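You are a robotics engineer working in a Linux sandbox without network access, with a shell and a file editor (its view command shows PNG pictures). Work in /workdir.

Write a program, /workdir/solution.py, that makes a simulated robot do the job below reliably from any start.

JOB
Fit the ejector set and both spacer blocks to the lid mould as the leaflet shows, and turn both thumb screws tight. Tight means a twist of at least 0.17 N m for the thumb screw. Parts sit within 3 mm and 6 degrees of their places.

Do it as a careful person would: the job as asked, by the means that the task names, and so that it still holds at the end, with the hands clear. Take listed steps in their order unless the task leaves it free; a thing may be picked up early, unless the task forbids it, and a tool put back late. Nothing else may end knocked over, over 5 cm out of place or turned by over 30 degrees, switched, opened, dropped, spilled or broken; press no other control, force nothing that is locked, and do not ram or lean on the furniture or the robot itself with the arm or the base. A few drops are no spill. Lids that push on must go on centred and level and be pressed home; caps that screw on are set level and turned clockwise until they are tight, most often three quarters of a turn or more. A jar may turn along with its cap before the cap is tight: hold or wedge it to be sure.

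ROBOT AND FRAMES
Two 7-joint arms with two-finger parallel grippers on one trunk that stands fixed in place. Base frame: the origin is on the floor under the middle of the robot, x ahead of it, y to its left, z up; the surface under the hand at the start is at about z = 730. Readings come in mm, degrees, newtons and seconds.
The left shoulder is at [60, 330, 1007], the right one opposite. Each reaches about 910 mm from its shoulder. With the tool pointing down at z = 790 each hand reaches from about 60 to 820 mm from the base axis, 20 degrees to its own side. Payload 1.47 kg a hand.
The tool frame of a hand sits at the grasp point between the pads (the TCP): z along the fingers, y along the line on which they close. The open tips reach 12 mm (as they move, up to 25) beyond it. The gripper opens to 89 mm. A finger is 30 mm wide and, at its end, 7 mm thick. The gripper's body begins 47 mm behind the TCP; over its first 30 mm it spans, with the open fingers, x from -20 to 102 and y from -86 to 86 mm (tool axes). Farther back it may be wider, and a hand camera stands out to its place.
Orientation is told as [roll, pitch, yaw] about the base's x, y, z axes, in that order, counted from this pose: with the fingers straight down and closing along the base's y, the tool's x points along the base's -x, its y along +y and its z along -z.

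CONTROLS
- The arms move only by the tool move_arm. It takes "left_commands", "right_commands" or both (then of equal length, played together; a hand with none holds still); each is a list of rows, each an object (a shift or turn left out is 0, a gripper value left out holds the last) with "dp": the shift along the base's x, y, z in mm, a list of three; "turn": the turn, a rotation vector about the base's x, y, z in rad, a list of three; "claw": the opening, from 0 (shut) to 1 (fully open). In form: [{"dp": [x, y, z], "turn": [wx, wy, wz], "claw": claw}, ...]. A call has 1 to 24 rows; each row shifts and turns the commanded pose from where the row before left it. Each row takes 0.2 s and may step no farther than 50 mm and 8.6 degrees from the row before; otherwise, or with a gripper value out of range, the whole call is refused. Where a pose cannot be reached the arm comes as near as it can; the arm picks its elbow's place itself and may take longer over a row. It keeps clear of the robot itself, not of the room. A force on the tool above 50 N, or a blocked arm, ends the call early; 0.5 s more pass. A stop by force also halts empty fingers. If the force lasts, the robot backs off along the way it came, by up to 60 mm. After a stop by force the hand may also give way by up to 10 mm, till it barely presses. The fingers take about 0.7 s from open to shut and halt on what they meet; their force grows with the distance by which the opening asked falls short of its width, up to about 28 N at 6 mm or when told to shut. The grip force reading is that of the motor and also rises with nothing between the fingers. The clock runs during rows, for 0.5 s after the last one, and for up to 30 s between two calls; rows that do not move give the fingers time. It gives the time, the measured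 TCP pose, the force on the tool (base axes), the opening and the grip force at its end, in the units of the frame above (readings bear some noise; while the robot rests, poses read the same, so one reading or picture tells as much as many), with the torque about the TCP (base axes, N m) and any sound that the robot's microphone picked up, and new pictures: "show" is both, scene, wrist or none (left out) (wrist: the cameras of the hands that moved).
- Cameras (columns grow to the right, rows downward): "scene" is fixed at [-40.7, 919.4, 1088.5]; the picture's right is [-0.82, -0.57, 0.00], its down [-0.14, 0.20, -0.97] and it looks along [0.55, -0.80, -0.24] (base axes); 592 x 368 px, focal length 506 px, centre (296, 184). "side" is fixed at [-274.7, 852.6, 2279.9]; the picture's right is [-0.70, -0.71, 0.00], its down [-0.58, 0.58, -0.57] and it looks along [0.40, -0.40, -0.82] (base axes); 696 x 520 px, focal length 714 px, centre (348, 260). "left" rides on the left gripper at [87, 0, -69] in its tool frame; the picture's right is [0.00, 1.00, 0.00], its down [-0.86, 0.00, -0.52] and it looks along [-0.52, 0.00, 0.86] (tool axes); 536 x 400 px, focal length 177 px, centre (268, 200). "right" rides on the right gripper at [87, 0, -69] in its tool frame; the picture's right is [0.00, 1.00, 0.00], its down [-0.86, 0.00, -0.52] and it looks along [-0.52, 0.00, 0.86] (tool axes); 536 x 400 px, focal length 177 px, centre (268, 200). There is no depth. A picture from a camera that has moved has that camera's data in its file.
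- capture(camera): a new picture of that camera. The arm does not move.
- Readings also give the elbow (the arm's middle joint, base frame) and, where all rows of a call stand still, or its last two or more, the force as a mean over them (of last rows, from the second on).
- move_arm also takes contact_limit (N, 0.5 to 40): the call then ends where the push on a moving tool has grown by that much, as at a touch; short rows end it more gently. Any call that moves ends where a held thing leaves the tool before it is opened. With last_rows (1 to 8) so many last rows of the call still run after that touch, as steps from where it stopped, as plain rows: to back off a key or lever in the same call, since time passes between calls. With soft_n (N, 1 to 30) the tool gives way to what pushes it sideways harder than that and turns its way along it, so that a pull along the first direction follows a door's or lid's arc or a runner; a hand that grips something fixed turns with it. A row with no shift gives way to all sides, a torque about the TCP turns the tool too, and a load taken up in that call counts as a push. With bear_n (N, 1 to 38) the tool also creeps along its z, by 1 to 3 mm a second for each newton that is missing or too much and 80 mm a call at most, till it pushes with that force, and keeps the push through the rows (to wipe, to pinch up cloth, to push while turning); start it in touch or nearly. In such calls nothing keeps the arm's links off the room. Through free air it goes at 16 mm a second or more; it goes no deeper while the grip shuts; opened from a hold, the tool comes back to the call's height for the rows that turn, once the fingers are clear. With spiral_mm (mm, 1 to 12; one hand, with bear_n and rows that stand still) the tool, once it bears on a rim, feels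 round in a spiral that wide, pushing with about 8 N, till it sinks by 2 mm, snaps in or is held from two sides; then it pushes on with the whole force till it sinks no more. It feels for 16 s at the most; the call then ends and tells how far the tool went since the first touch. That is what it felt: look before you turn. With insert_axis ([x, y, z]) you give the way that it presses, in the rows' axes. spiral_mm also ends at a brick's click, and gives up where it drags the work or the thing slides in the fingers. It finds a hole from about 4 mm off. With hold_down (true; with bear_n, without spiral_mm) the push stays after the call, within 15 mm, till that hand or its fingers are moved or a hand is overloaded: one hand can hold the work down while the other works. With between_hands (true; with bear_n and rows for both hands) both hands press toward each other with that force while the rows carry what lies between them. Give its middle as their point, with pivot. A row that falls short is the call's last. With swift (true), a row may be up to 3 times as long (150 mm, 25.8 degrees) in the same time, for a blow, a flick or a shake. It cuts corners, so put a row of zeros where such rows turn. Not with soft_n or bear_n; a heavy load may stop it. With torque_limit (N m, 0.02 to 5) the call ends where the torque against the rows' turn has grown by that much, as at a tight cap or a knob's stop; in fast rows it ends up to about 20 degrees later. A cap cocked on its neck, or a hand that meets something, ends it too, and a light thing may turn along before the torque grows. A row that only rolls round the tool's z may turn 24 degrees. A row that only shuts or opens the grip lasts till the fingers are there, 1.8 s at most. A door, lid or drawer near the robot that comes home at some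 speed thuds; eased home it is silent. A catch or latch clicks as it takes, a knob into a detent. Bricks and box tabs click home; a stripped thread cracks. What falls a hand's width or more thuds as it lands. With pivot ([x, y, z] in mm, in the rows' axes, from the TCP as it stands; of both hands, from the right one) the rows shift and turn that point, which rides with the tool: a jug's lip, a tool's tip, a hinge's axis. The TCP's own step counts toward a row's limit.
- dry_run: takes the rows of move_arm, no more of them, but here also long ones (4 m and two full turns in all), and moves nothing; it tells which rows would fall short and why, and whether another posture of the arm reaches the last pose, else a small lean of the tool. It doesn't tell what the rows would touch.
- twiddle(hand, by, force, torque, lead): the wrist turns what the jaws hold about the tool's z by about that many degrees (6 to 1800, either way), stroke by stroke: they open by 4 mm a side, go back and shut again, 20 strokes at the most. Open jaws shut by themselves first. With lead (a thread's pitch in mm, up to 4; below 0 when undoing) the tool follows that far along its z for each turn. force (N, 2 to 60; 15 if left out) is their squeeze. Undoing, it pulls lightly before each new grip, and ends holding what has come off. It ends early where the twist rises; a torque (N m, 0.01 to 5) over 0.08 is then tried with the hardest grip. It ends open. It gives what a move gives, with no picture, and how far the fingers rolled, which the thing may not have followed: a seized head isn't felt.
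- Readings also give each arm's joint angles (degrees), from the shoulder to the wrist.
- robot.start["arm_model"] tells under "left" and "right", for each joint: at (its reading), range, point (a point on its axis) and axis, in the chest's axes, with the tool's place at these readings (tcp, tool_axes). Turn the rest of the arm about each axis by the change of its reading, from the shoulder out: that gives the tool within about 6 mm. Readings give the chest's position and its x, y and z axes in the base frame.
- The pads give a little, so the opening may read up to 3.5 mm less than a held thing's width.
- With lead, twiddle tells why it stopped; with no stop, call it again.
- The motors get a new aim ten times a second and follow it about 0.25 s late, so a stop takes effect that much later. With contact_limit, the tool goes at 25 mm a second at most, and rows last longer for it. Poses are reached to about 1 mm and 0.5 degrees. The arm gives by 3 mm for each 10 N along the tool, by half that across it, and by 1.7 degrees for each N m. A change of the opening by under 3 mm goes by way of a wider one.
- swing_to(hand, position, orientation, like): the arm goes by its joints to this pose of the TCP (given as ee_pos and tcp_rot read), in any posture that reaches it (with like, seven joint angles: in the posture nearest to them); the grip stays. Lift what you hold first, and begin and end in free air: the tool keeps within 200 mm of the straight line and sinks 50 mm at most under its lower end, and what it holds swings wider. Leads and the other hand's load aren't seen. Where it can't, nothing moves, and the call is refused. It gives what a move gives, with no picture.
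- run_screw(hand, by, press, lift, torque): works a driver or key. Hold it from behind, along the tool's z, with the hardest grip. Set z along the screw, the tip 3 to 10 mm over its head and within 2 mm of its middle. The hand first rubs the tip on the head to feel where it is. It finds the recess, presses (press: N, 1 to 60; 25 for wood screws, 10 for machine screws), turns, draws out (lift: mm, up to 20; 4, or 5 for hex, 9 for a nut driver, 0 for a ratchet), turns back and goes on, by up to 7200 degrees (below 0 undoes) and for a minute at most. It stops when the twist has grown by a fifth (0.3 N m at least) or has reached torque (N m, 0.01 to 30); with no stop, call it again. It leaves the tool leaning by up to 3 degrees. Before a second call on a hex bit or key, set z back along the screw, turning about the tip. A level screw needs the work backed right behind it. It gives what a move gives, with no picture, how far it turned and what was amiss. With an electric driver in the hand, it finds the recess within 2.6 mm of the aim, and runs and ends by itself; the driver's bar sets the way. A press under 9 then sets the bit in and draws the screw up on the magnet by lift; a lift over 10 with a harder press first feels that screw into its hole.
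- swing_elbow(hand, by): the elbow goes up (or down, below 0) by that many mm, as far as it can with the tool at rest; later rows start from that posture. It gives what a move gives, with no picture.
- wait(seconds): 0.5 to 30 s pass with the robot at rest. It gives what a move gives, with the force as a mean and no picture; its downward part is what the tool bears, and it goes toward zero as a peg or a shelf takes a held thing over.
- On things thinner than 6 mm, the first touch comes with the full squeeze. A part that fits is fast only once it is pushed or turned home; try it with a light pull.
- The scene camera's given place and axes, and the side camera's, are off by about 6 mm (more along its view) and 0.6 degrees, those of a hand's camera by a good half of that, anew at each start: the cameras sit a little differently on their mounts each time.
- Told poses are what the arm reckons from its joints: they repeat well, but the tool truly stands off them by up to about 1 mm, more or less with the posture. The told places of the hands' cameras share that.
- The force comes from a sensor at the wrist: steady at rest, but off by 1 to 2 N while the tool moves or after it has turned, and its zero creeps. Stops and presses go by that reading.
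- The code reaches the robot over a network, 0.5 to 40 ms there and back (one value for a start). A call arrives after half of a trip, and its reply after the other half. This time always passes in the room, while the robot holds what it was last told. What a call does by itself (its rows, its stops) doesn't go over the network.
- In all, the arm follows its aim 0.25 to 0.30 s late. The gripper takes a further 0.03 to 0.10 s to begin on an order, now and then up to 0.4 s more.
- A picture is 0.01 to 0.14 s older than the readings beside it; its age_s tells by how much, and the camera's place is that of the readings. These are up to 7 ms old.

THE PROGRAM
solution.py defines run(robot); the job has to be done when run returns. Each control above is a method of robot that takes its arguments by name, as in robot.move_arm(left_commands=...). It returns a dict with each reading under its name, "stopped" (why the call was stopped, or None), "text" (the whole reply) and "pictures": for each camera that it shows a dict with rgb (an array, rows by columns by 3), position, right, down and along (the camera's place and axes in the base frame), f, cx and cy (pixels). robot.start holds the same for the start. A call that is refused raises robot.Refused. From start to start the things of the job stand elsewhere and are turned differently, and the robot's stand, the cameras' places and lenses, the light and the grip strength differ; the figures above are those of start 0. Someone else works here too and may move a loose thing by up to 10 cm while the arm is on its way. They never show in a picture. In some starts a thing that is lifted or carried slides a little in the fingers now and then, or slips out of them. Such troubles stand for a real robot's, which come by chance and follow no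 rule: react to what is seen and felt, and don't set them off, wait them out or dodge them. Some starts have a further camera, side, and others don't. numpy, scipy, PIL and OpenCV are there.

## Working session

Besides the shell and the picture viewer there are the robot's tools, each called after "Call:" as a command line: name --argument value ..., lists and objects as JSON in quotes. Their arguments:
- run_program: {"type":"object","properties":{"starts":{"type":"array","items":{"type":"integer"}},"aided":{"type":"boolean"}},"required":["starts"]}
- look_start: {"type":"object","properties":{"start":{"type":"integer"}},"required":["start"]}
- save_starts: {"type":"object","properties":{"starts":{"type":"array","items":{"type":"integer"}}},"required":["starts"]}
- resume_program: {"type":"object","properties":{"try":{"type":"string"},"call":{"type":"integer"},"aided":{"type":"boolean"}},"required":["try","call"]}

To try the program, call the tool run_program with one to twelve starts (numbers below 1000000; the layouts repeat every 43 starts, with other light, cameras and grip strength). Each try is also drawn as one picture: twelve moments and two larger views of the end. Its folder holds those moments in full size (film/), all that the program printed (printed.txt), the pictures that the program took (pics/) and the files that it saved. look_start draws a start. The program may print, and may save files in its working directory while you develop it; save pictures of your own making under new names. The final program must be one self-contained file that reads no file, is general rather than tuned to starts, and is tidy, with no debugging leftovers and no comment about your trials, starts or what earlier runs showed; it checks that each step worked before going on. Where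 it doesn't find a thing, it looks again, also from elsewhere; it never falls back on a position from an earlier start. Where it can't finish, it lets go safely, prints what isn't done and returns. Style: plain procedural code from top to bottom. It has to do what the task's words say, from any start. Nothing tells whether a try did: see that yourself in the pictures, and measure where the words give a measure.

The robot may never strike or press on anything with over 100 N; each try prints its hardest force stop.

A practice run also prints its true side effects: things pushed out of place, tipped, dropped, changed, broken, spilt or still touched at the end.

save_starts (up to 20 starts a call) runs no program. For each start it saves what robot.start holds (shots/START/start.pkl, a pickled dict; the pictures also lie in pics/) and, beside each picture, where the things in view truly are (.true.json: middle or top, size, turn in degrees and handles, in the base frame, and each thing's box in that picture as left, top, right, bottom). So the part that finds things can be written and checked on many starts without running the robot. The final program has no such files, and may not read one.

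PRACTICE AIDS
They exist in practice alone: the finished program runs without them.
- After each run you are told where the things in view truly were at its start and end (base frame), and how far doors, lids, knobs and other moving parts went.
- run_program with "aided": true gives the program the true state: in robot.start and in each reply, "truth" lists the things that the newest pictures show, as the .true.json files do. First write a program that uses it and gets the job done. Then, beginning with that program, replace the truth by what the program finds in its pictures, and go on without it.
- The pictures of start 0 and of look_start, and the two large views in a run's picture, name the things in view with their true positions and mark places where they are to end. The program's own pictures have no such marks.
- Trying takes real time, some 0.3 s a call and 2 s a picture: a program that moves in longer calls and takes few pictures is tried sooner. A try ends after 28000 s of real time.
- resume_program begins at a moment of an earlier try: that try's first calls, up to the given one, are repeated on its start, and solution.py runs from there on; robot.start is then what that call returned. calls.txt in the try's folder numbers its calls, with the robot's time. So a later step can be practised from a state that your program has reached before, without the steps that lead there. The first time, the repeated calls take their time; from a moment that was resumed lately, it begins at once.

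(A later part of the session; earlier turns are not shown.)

```bash
cd /workdir && ls runs/004_start0 runs/004_start0/* | head -80; head -c 5000 runs/004_start0/printed.txt; head runs/004_start0/calls.txt
```

```text
runs/004_start0/calls.txt
runs/004_start0/film.png
runs/004_start0/log.pkl
runs/004_start0/printed.txt
runs/004_start0/solution.py

runs/004_start0:
calls.txt
film
film.png
log.pkl
pics
printed.txt
solution.py

runs/004_start0/film:
00_0s.png
01_5s.png
02_5s.png
03_11s.png
04_16s.png
05_22s.png
06_22s.png
07_28s.png
08_33s.png
09_38s.png
10_38s.png
11_39s.png

runs/004_start0/pics:
000_left.json
000_left.png
000_right.json
000_right.png
000_scene.json
000_scene.png
000_side.json
000_side.png
003_right.json
003_right.png
005_right.json
005_right.png
008_right.json
008_right.png
010_right.json
010_right.png
012_right.json
012_right.png
015_right.json
015_right.png
017_right.json
017_right.png
019_right.json
019_right.png
021_right.json
021_right.png
024_right.json
024_right.png
026_right.json
026_right.png
028_right.json
028_right.png
032_right.json
032_right.png
035_right.json
035_right.png
041_left.json
041_left.png
044_left.json
044_left.png
047_left.json
047_left.png
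left go [ 350  520 1068] err [ 0.  -0.8 -0.5] [-0.1 -0.1 -0.1] t 1.0 F [0.1, -0.2, 0.2] [-33.7, -25.9, 0.4, 125.2, 0.3, 80.6, 146.7]
time_s: 1.0
left_ee_pos: [350.0, 519.2, 1067.5]
left_tcp_rot: [-0.1, -0.1, 0.0]
left_contact_force: [0.1, -0.2, 0.2]
left_moment: [0.04, 0.03, 0.01]
left_width: 88.7
left_grasp_force: 0.0
left_joint angles: [-33.7, -25.9, 0.4, 125.2, 0.3, 80.6, 146.7]
left_elbow: [-6.9, 284.9, 1294.1]
right_ee_pos: [462.4, 16.0, 1070.6]
right_tcp_rot: [0.0, 0.0, 0.1]
right_contact_force: [-0.6, -0.2, 0.1]
right_moment: [0.03, -0.07, 0.01]
right_width: 88.7
right_grasp_force: 0.1
right_joint angles: [31.6, 10.7, 10.3, 87.0, -1.9, 82.5, -138.1]
right_elbow: [144.0, -266.9, 1285.0]
left joints allow a turn about the tool's z of: [360.0, -30.0]
chest position: [-0.2, -0.0, 1007.0]
chest axes: [[1.0, 0.0, 0.0], [0.0, 1.0, 0.0], [0.0, 0.0, 1.0]]
['stopped', 'text', 'time_s', 'left_ee_pos', 'left_tcp_rot', 'left_contact_force', 'left_moment', 'left_width', 'left_grasp_force', 'left_joint angles', 'left_elbow', 'right_ee_pos', 'right_tcp_rot', 'right_contact_force', 'right_moment', 'right_width', 'right_grasp_force', 'right_joint angles', 'right_elbow', "left joints allow a turn about the tool's z of", 'chest position', 'chest axes', 'truth', 'pictures']
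right go [ 600  105 1000] err [-0.1  0.1  0.6] [-0.08  0.1   0.14] t 2.7 F [1.2, -0.8, -2.8] [41.1, 26.3, 4.5, 86.7, -36.6, 46.8, -114.6]
taken ['stopped', 'text', 'taken', 'truth', 'pictures']
[]
right go [700  25 935] err [-0.3 -0.2 -0.1] [ 0.   0.  -0.1] t 4.3 F [1.6, -1.6, -2.9] [36.0, 33.4, -5.4, 90.9, -51.7, 25.1, -105.5]
right go [670  25 860] err [ 0.1  0.2 -0.2] [ 0.08 -0.   -0.14] t 5.5 F [1.2, -1.4, -2.8] [36.8, 36.6, -5.6, 95.6, -53.5, 21.7, -100.5]
right go [700 125 935] err [ 0.6 -1.2 -0.2] [-0.07 -0.    0.03] t 7.5 F [1.5, -1.4, -3.2] [42.2, 46.2, -3.1, 69.8, -45.9, 36.5, -108.3]
right go [670 125 860] err [-0.8  0.8  0. ] [ 0.08 -0.3  -0.04] t 9.3 F [1.5, -1.0, -2.7] [43.0, 47.9, -2.9, 76.2, -46.9, 32.8, -103.1]
right go [700 225 935] err [ -4.5 -13.7 -10.8] [0.14 0.9  0.24] t 10.7 F [1.5, -1.5, -3.1] [47.4, 76.0, -0.2, 19.0, -36.8, 57.7, -120.2]
right go [670 225 860] err [-0.5  0.2  1.2] [-0.08 -0.1   0.14] t 11.8 F [1.4, -1.1, -2.8] [49.7, 73.2, -3.7, 31.6, -33.5, 52.1, -115.2]
right go [598 105 900] err [ 0.5  0.4 -0.1] [-0.2 -0.3 -0. ] t 13.7 F [0.1, -0.3, 0.0] [32.3, 53.6, 14.8, 48.9, -12.5, 78.6, -136.3]
right go [618 105 840] err [-0.3 -0.4 -0.1] [ 0.1  0.2 -0. ] t 14.8 F [-0.6, 0.3, -0.1] [31.9, 61.2, 14.5, 45.1, -12.9, 74.9, -137.7]
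right go [468 105 850] err [ 0.6 -0.5 -0.2] [ 0.   0.1 -0.1] t 16.3 F [0.0, -0.7, -0.6] [31.2, 32.5, 19.1, 93.9, -12.2, 55.7, -125.5]
right go [ 638 -165  850] err [-0.6  1.9 -0.4] [0.1 0.3 0.1] t 18.5 F [-0.9, 0.1, -0.4] [5.5, 32.7, 13.0, 92.4, -8.2, 56.0, -158.9]
right go [ 638 -165  800] err [-0.2 -0.7 -0.6] [-0.4 -0.2 -0. ] t 19.6 F [-0.4, 0.2, -0.7] [7.2, 36.6, 10.5, 94.8, -8.8, 49.3, -158.6]
right go [ 638 -165  850] err [ 0.9 -0.8  0.8] [ 0.3 -0.4  0. ] t 20.7 F [-0.1, -0.4, 0.2] [6.0, 32.2, 11.9, 93.1, -7.5, 55.1, -159.6]
right go [ 418 -165  850] err [-0.7 -0.1 -0.6] [ 0.  -0.1  0. ] t 22.2 F [-0.6, -0.3, -0.5] [6.4, -3.9, 18.4, 142.5, 1.8, 41.2, -156.6]
right go [ 338 -165  850] err [0.  0.3 0. ] [-0.1  0.   0. ] t 23.3 F [-0.1, -0.1, 0.0] [11.6, -18.4, 20.0, 155.8, 9.2, 41.9, -156.3]
right go [ 338 -165  790] err [0.2 0.1 0.2] [ 0.   0.5 -0.1] t 25.6 F [1.3, -0.7, -1.5] [38.3, -9.4, -13.0, 165.2, -83.4, 12.3, -74.1]
right go [ 338 -245 1000] err [-0.5  0.4  0.1] [ 0.4  0.1 -0.1] t 27.6 F [0.0, -0.1, -0.1] [57.8, -45.0, -31.3, 143.2, -21.7, 78.1, -140.7]
left go [638 375 900] err [-0.3  1.3  1.8] [0.  0.  0.1] t 30.7 F [-0.2, 0.3, -0.1] [-4.0, 24.2, -0.7, 95.9, 0.4, 59.9, 175.3]
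left go [638 375 800] err [ 0.7 -1.2 -0.7] [0.  0.  0.1] t 32.7 F [-0.6, -0.2, 0.4] [-3.0, 32.7, -1.5, 100.7, 1.1, 46.6, 175.0]
left go [638 375 860] err [-0.4  0.5 -1.1] [0.  0.  0.1] t 33.7 F [-0.4, 0.0, -0.4] [-2.6, 27.2, -2.3, 98.7, 1.3, 54.2, 174.7]
left go [418 375 860] err [ 0.  -0.7  0.9] [ 0.  -0.3  0.1] t 35.3 F [-0.4, -0.1, 0.2] [-2.7, -11.5, -4.4, 148.4, -1.2, 42.9, 173.9]
left go [338 375 860] err [ 0.  -0.2 -0.3] [ 0.1  0.3 -0.4] t 36.3 F [-0.4, -0.1, 0.0] [-5.1, -28.4, -4.3, 162.5, -3.0, 46.2, 172.9]
left go [338 375 800] err [ 0.5  0.3 13.8] [-0.09  5.7  -0.04] t 37.7 F [0.6, -0.5, 0.5] [-8.9, -29.6, 3.8, 181.0, 21.8, 10.1, 153.9]
left go [ 338  455 1000] err [-0.2 -0.1 -0.4] [-0.  -0.3 -0.2] t 39.3 F [-0.1, -0.1, 0.0] [-30.3, -34.6, 4.9, 142.5, 3.1, 71.8, 152.6]
1 1.0 s move_arm
2 2.7 s move_arm
3 2.8 s capture
4 4.3 s move_arm
5 4.3 s capture
6 5.5 s move_arm
7 5.5 s capture
8 7.5 s move_arm
9 7.5 s capture
10 9.3 s move_arm
```

```bash
cd /workdir && python3 - <<'E'
import pickle,cv2,numpy as np
L=pickle.load(open('runs/004_start0/log.pkl','rb'))
ims=[r['pictures'][h]['rgb'][::-1,::-1,::-1] for h,t,r in L]
def mont(ims,c,s):
    ims=[cv2.resize(i,None,fx=s,fy=s,interpolation=cv2.INTER_CUBIC) for i in ims]
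    while len(ims)%c: ims.append(ims[0]*0)
    return np.vstack([np.hstack(ims[i:i+c]) for i in range(0,len(ims),c)])
cv2.imwrite('dev/a.png',mont(ims[1:5],2,2))
cv2.imwrite('dev/b.png',mont(ims[7:11],2,2))
cv2.imwrite('dev/c.png',mont(ims[11:17],2,1.7))
E
```

```text
(no output)
```

View /workdir/dev/a.png

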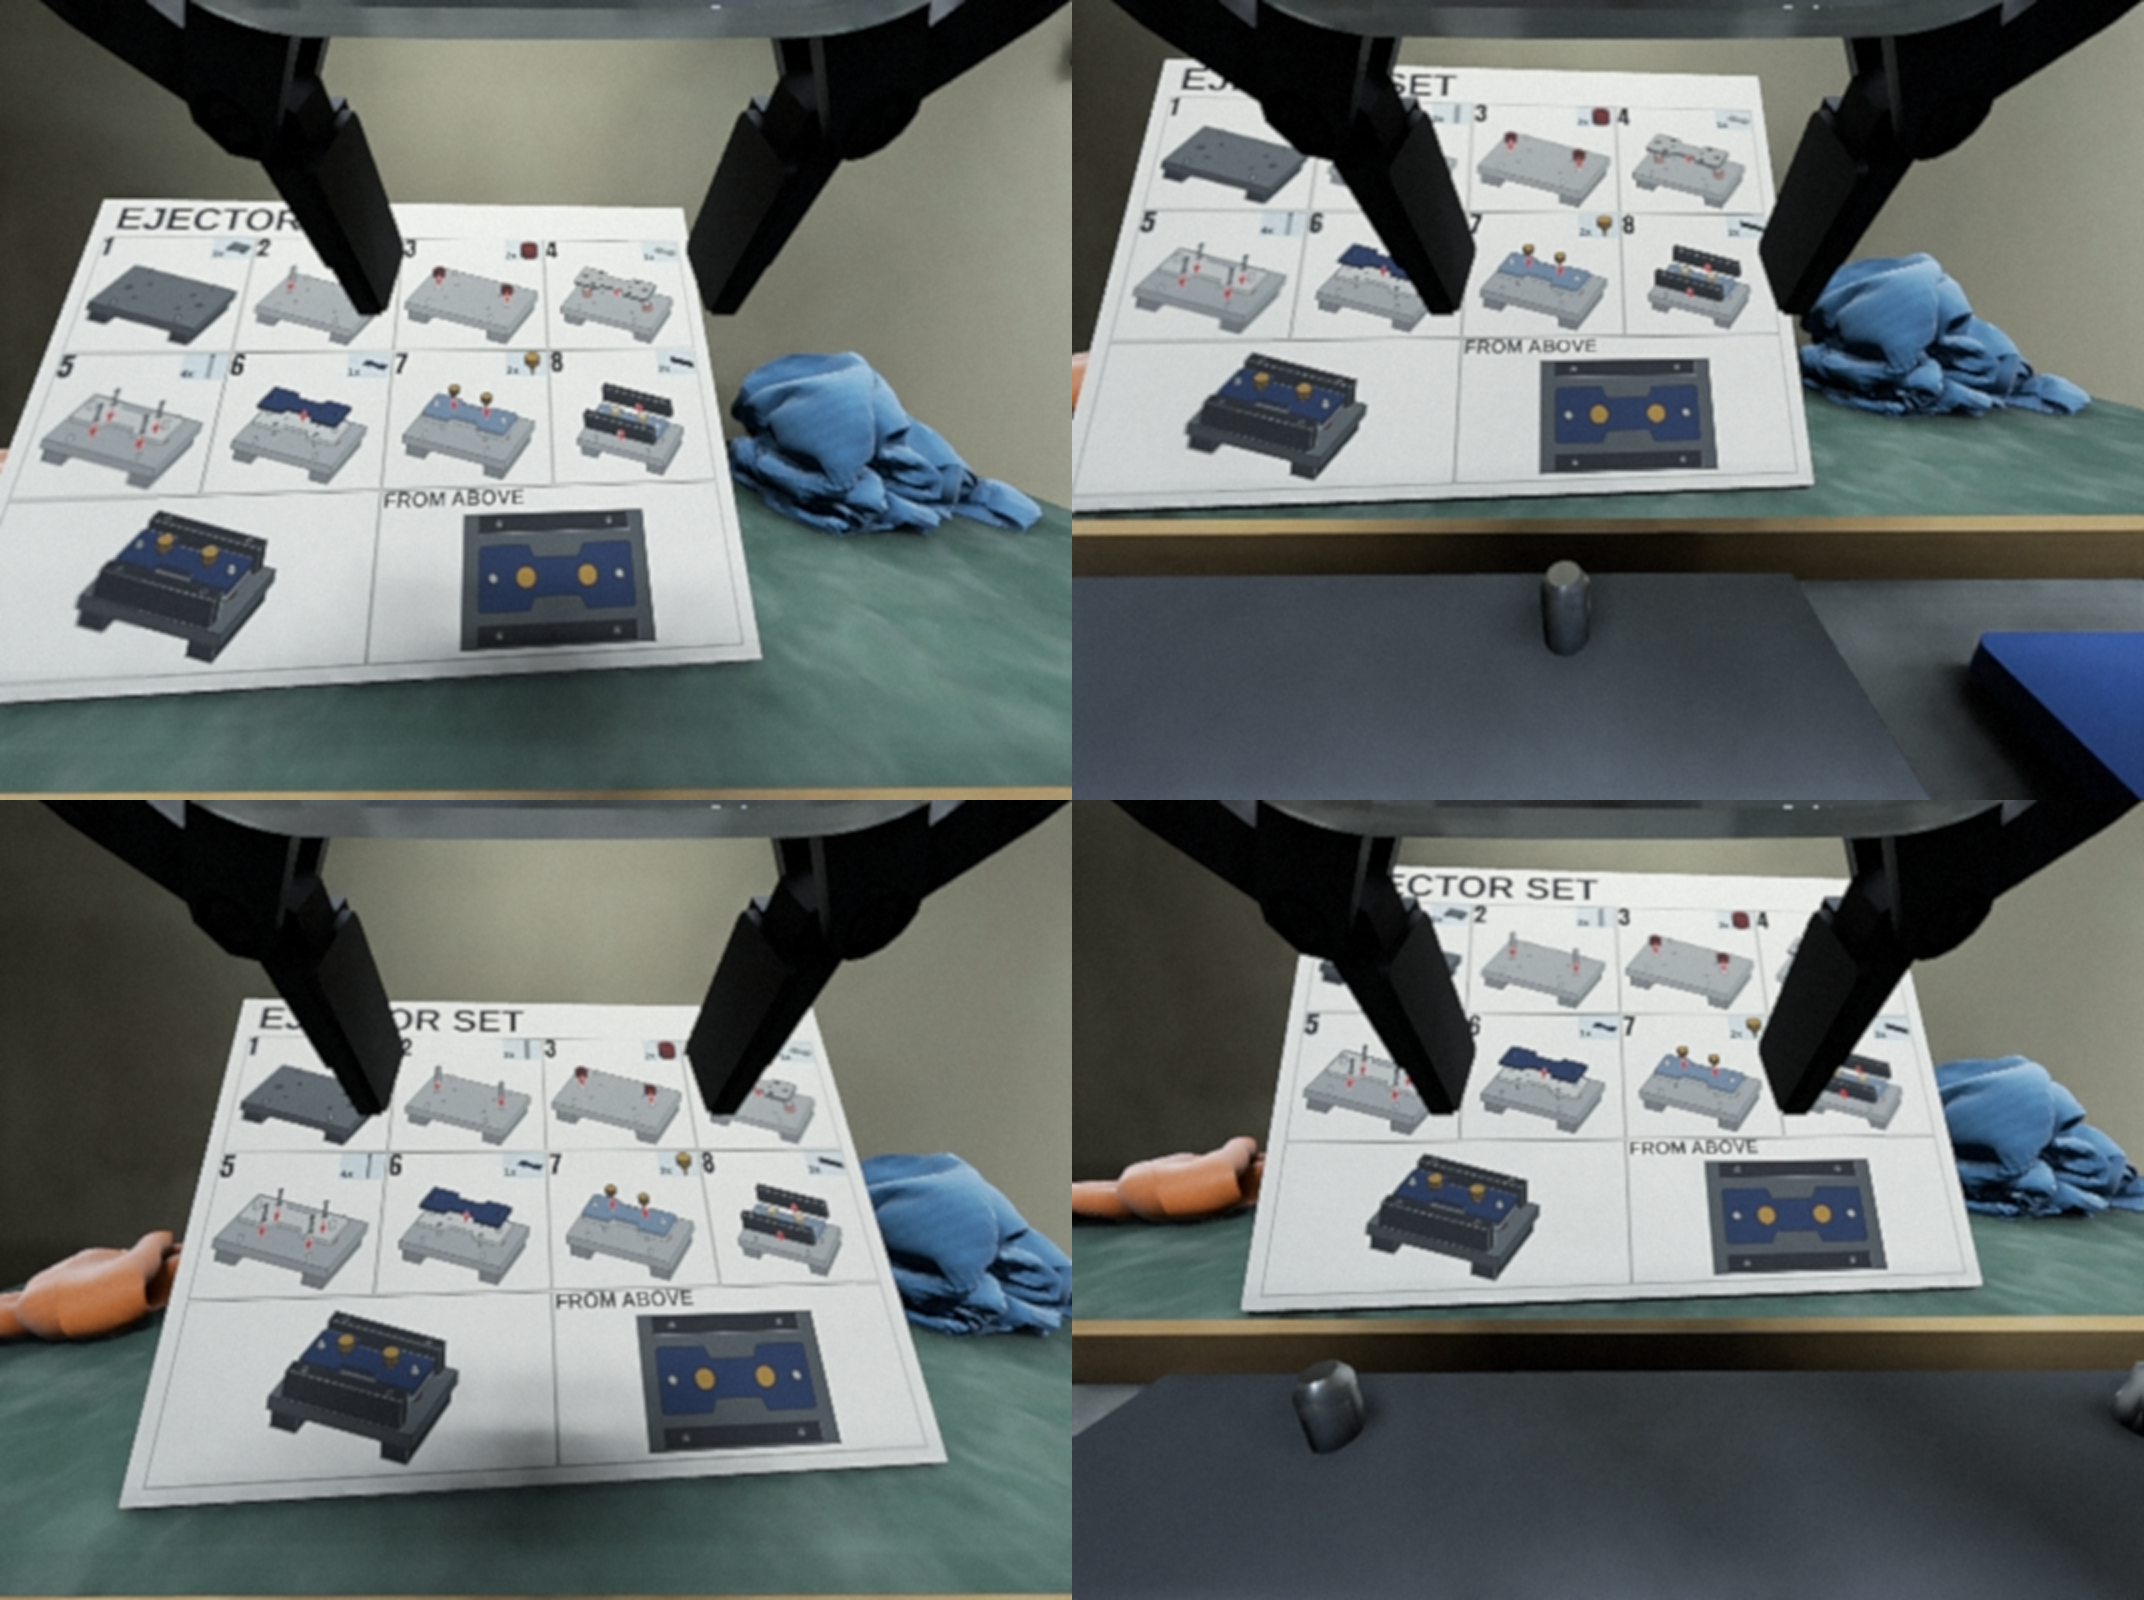

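View /workdir/dev/b.png

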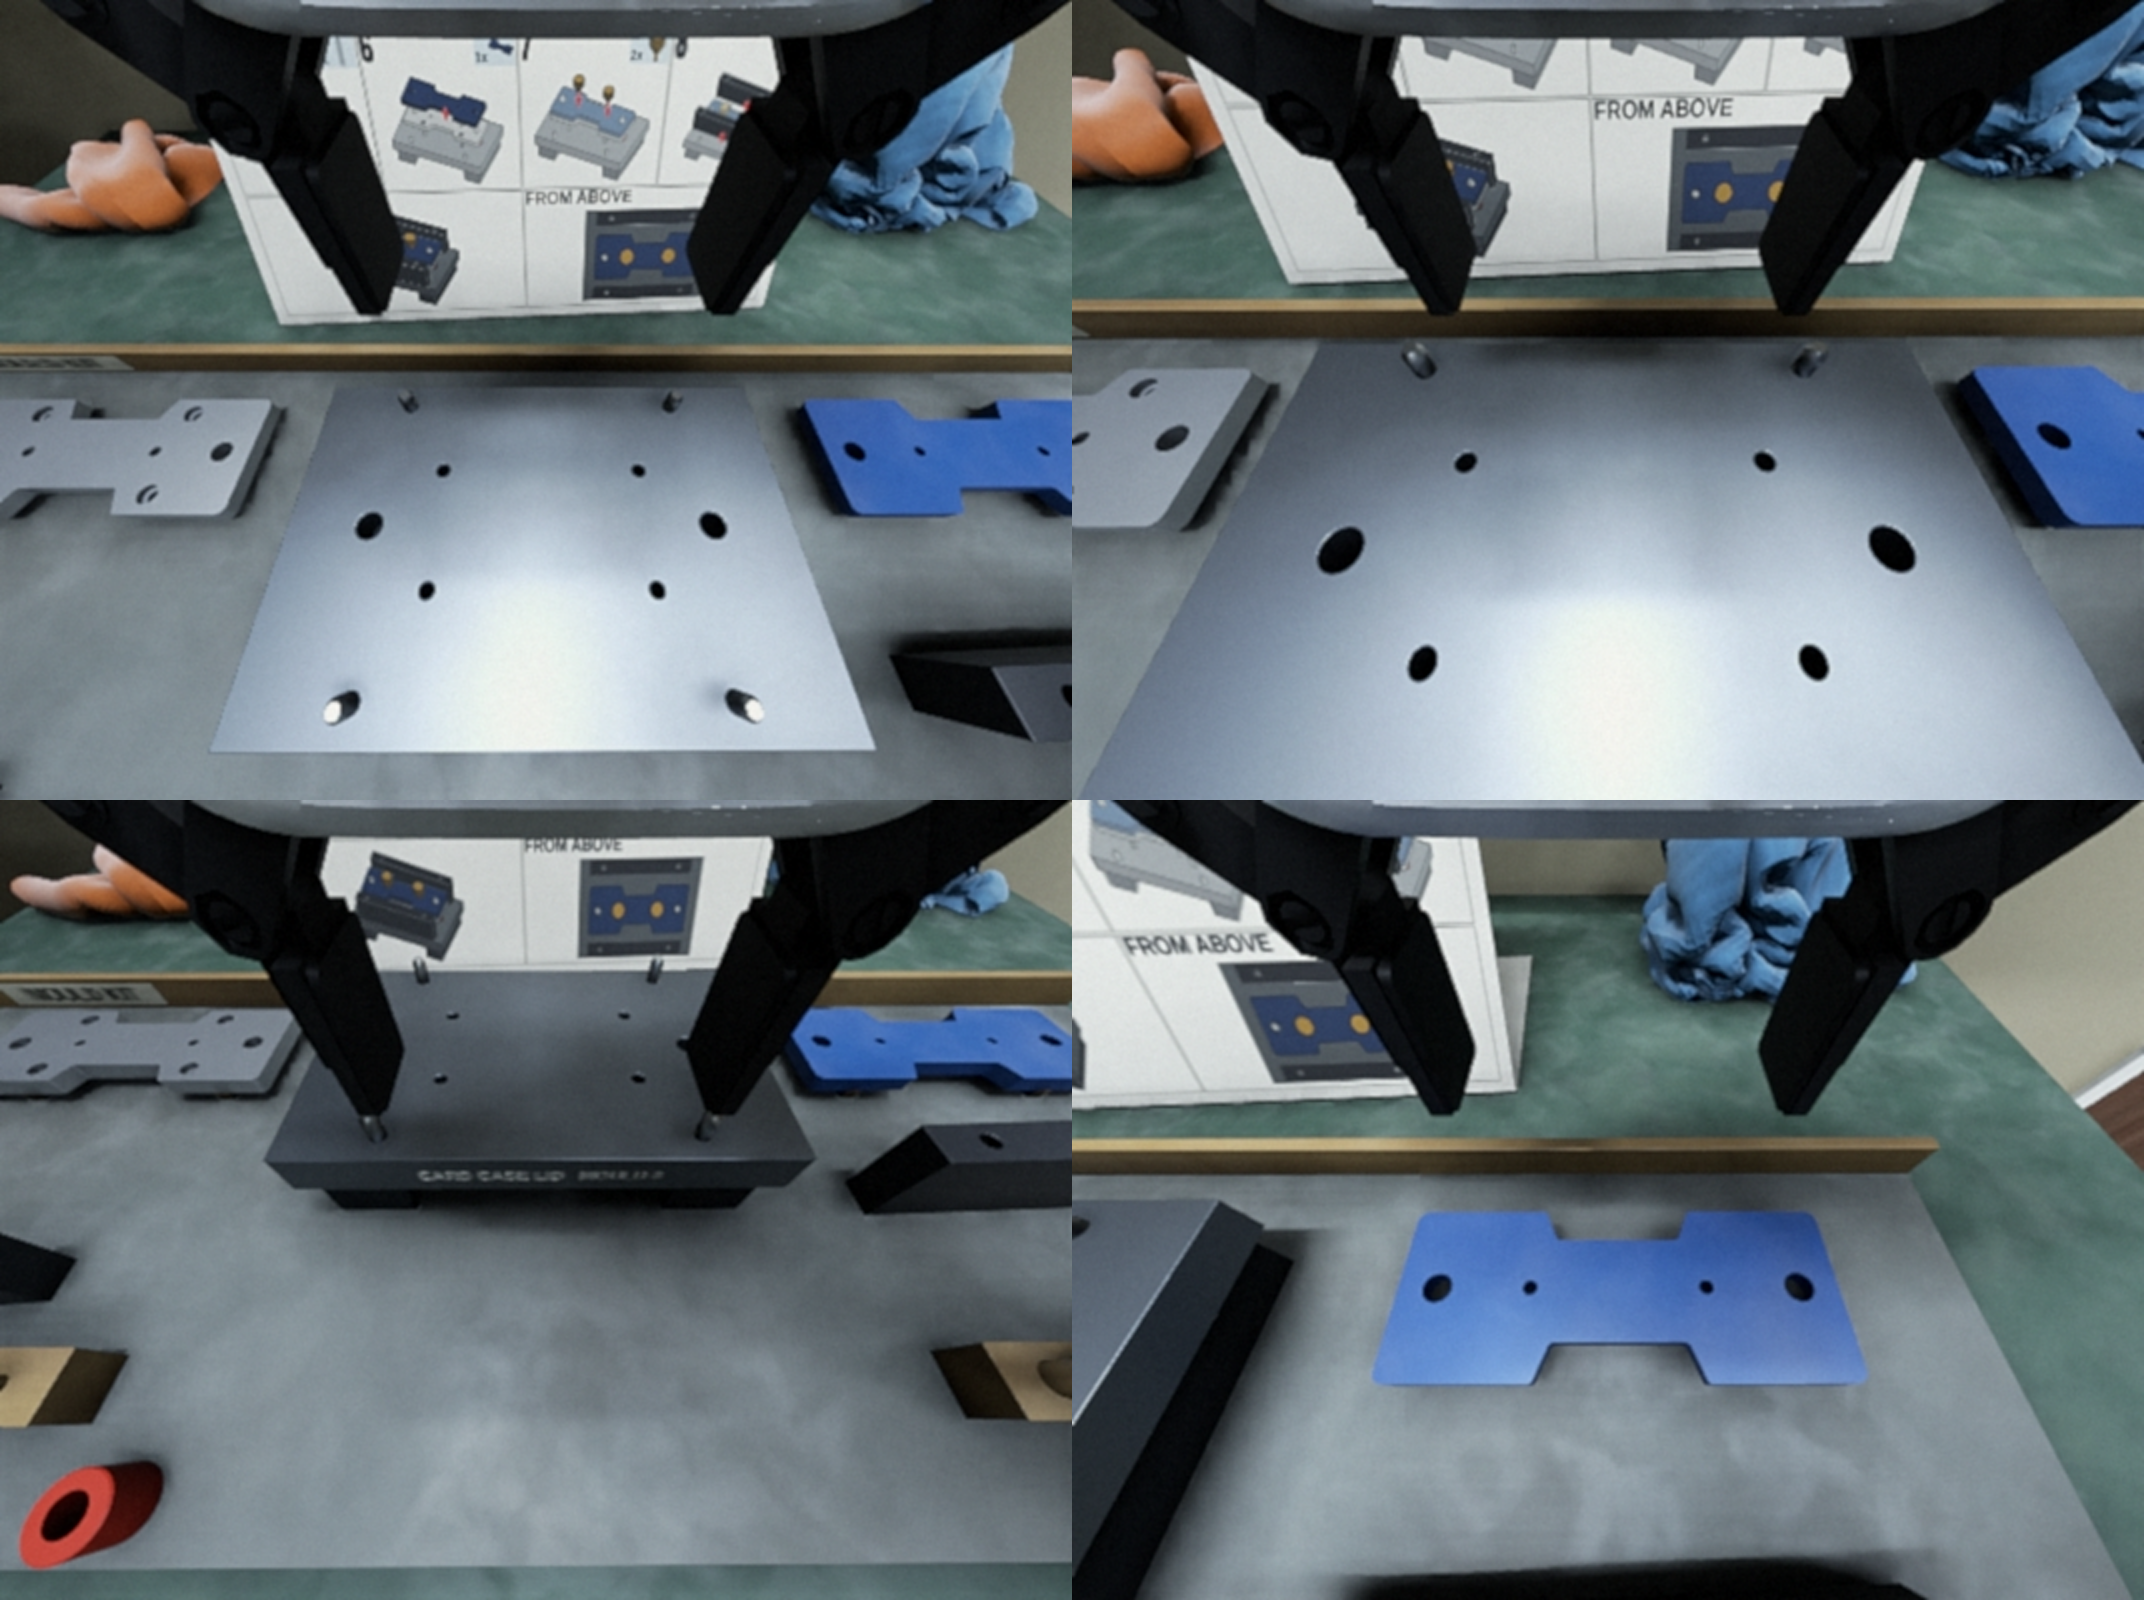

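View /workdir/dev/c.png

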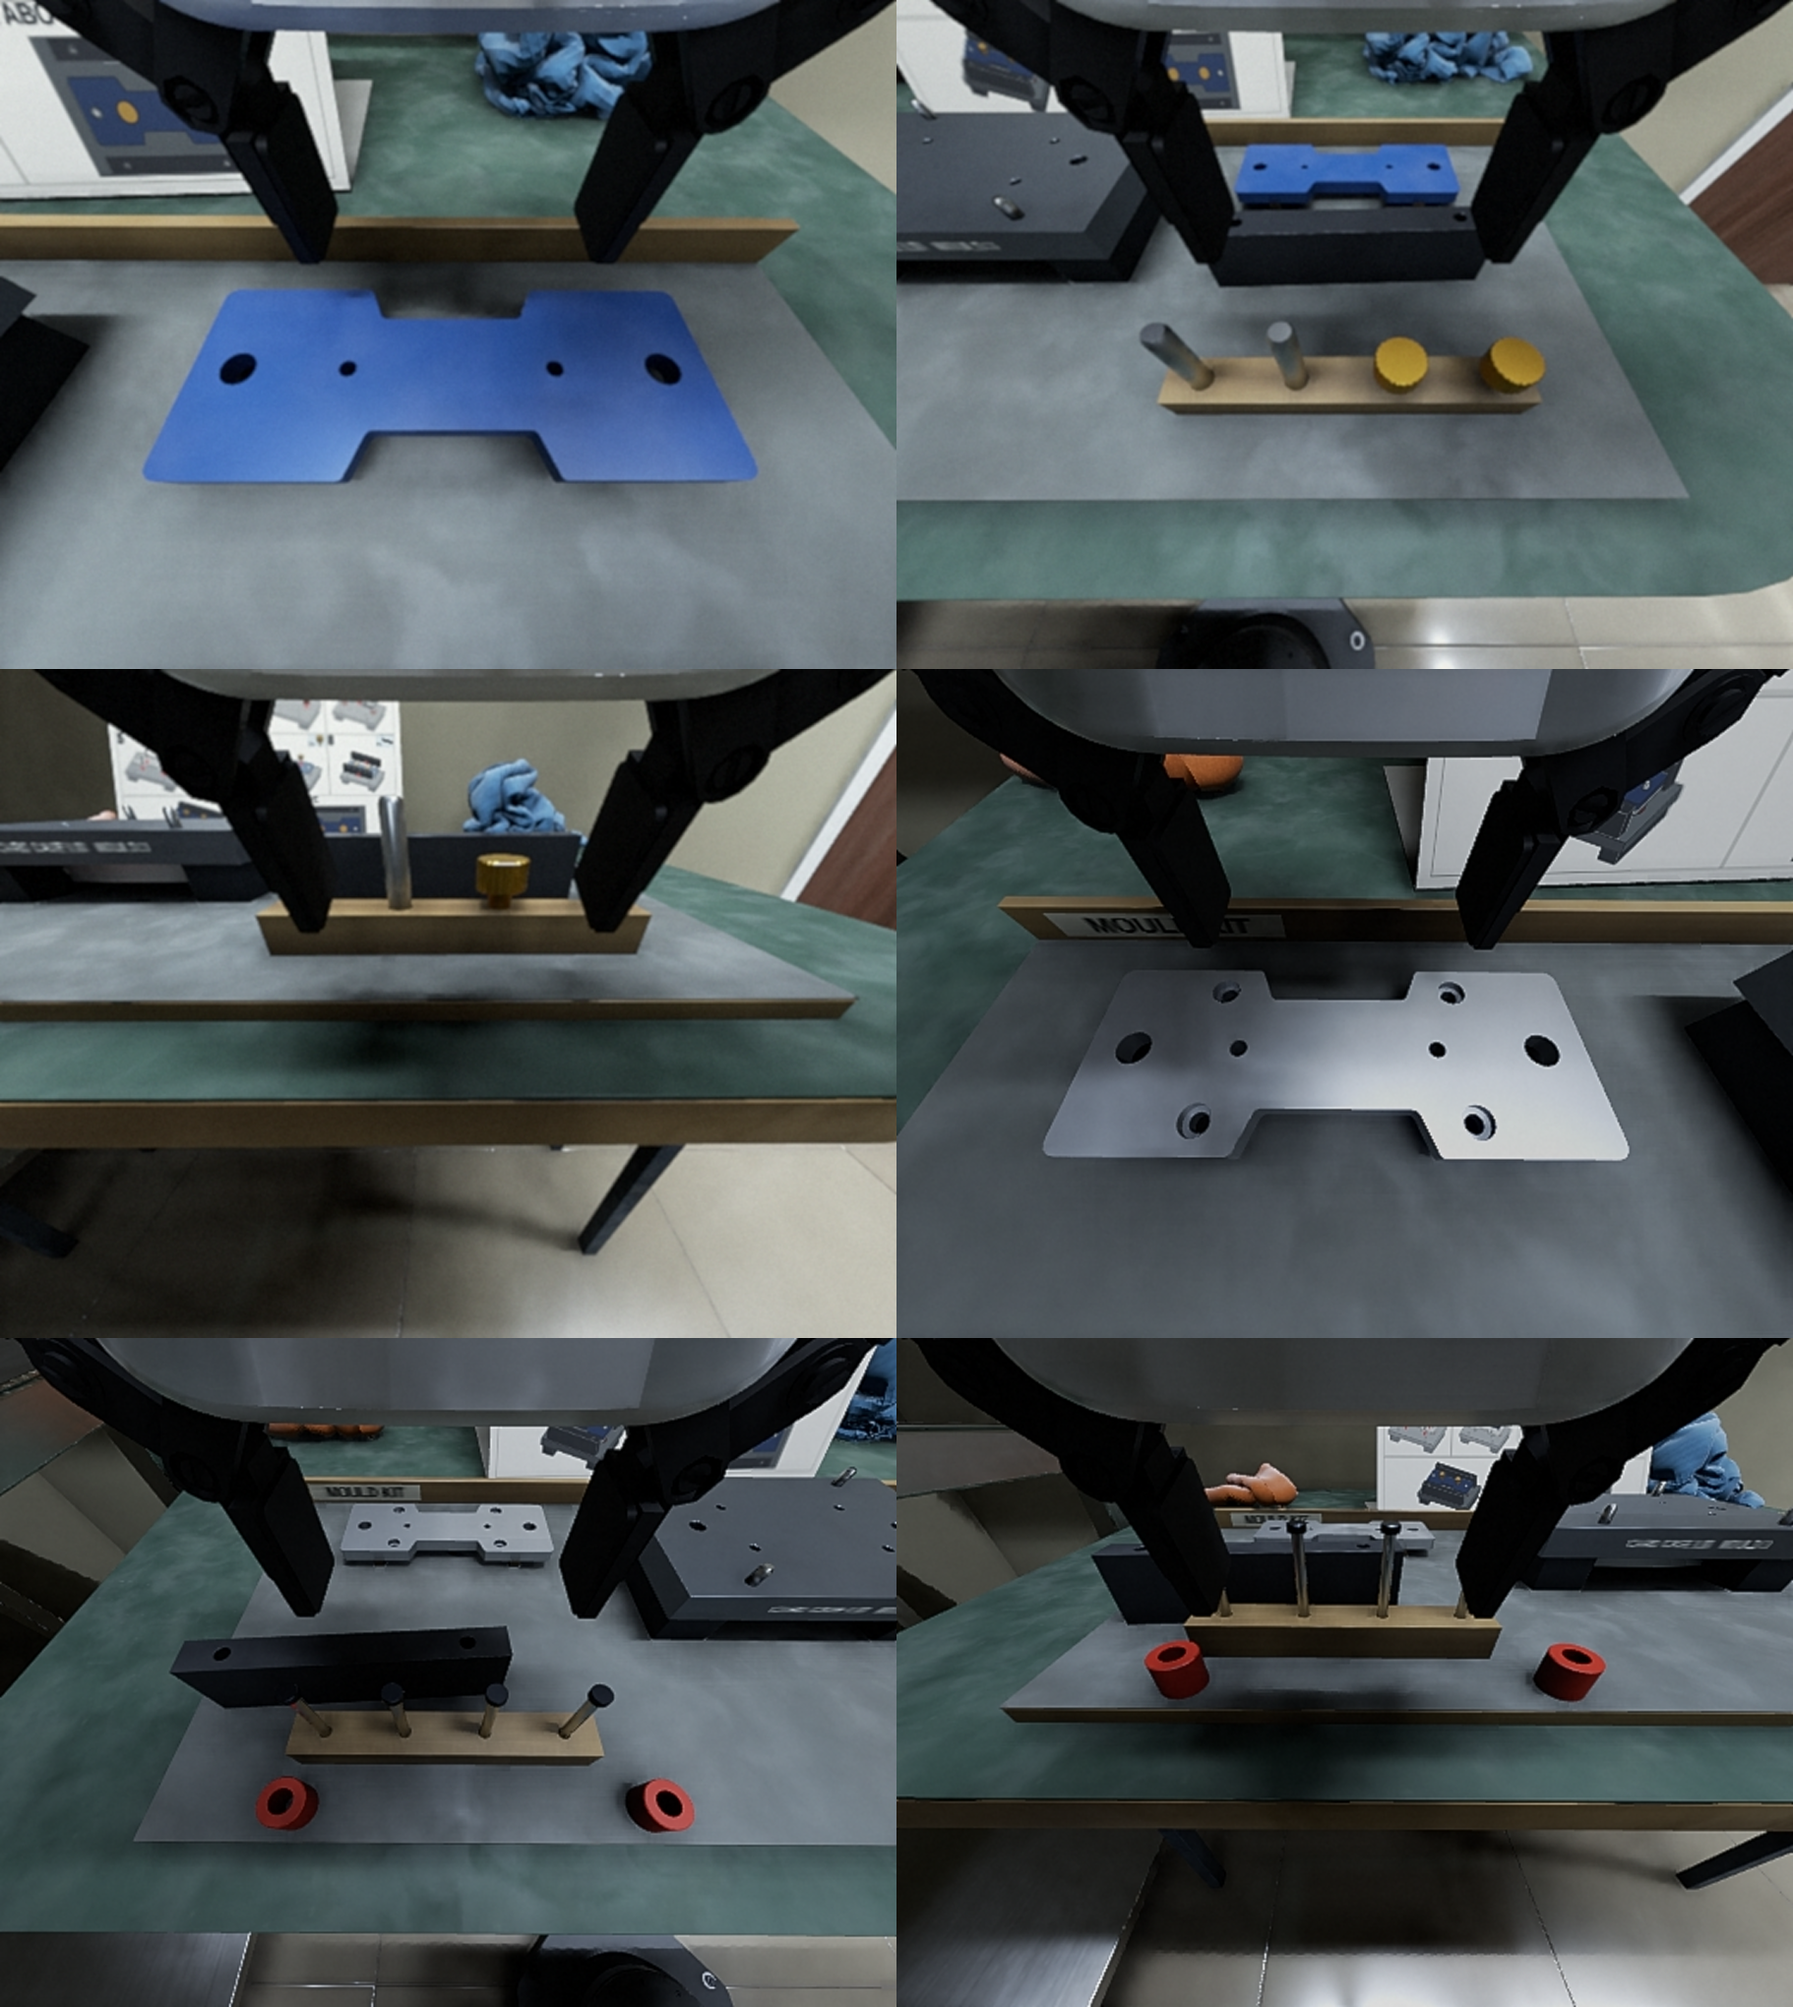

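```bash
cd /workdir && cat > dev/base0.py <<'E'
import numpy as np, pickle, time
from scipy.spatial.transform import Rotation as Ro
D=np.diag([-1.,1,-1])
S={}
LOG=[]
def rot(r,p,y): return Ro.from_euler('xyz',[r,p,y],degrees=True).as_matrix()@D
def pose(h): 
    r=S['r']; return np.array(r[h+'_ee_pos']),rot(*r[h+'_tcp_rot'])
def init(robot):
    S['robot']=robot;S['r']=robot.start
    for h in('left','right'): S[h]=pose(h)
def rep(h,tag=''):
    p,R=S[h];p1,R1=pose(h);r=S['r']
    print(h[0],tag,np.round(p,1),'err',np.round(p1-p,1),np.round(np.degrees(Ro.from_matrix(R1@R.T).as_rotvec()),1),'t',r['time_s'],'F',r[h+'_contact_force'],r[h+'_moment'],'w',r[h+'_width'],r[h+'_grasp_force'],r['stopped'] or '')
def go(h,p=None,R=None,claw=None,step=45,tag=None,still=0,**kw):
    p0,R0=S[h]
    if R is None: R=R0
    if p is None: p=p0
    d=np.array(p,float)-p0; w=Ro.from_matrix(R@R0.T).as_rotvec()
    n=int(max(1,np.ceil(np.linalg.norm(d)/step),np.ceil(np.degrees(np.linalg.norm(w))/8)))
    row={'dp':list(d/n),'turn':list(w/n)}
    if claw is not None: row['claw']=claw
    rows=[row]*n+[{'dp':[0,0,0]}]*still
    while rows:
        k=dict(kw)
        if tag and len(rows)<=24: k['show']='wrist'
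        S['r']=S['robot'].move_arm(**{h+'_commands':rows[:24]},**k); rows=rows[24:]
        if S['r']['stopped']: break
    S[h]=(np.array(p,float),R)
    rep(h,tag or '')
    if S['r']['stopped']: S[h]=pose(h)
    if tag: LOG.append((h,tag,S['r']))
    return S['r']
E
cat dev/base0.py > solution.py; cat >> solution.py <<'E'
def run(robot):
    init(robot)
    t=[t for t in robot.start['truth'] if t['name']=='pin plate'][0]['centre']
    mx,my=t[0]-50,t[1]-270
    t0=time.time()
    for h,s in(('right',1),('left',-1)):
        o='left' if s>0 else 'right'
        go(o,[380,s*420,1000],rot(0,0,0))
        for yaw,z,back,side,pitch in((0,900,60,0,0),(0,850,60,-20,0),(45,870,60,0,0),(90,900,50,0,0),(90,860,30,30,0),(135,870,40,0,0),(179,900,60,0,0),(179,850,50,0,0),(90,880,20,0,20),(45,880,80,0,-20)):
            a=np.radians(yaw*s);f=np.array([np.cos(a),np.sin(a)]);l=np.array([-f[1],f[0]])
            p=np.array([mx,my])+f*back+l*side*s
            go(h,[*p,z],rot(0,pitch,yaw*s))
            go(h,tag='cal')
        for c in(0.75,0.5,0.3,0.15,0.0,1):
            go(h,claw=c,tag='claw%.2f'%c,still=2)
        print('real',time.time()-t0)
    pickle.dump(LOG,open('log.pkl','wb'))
E
```

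```text
(no output)
```

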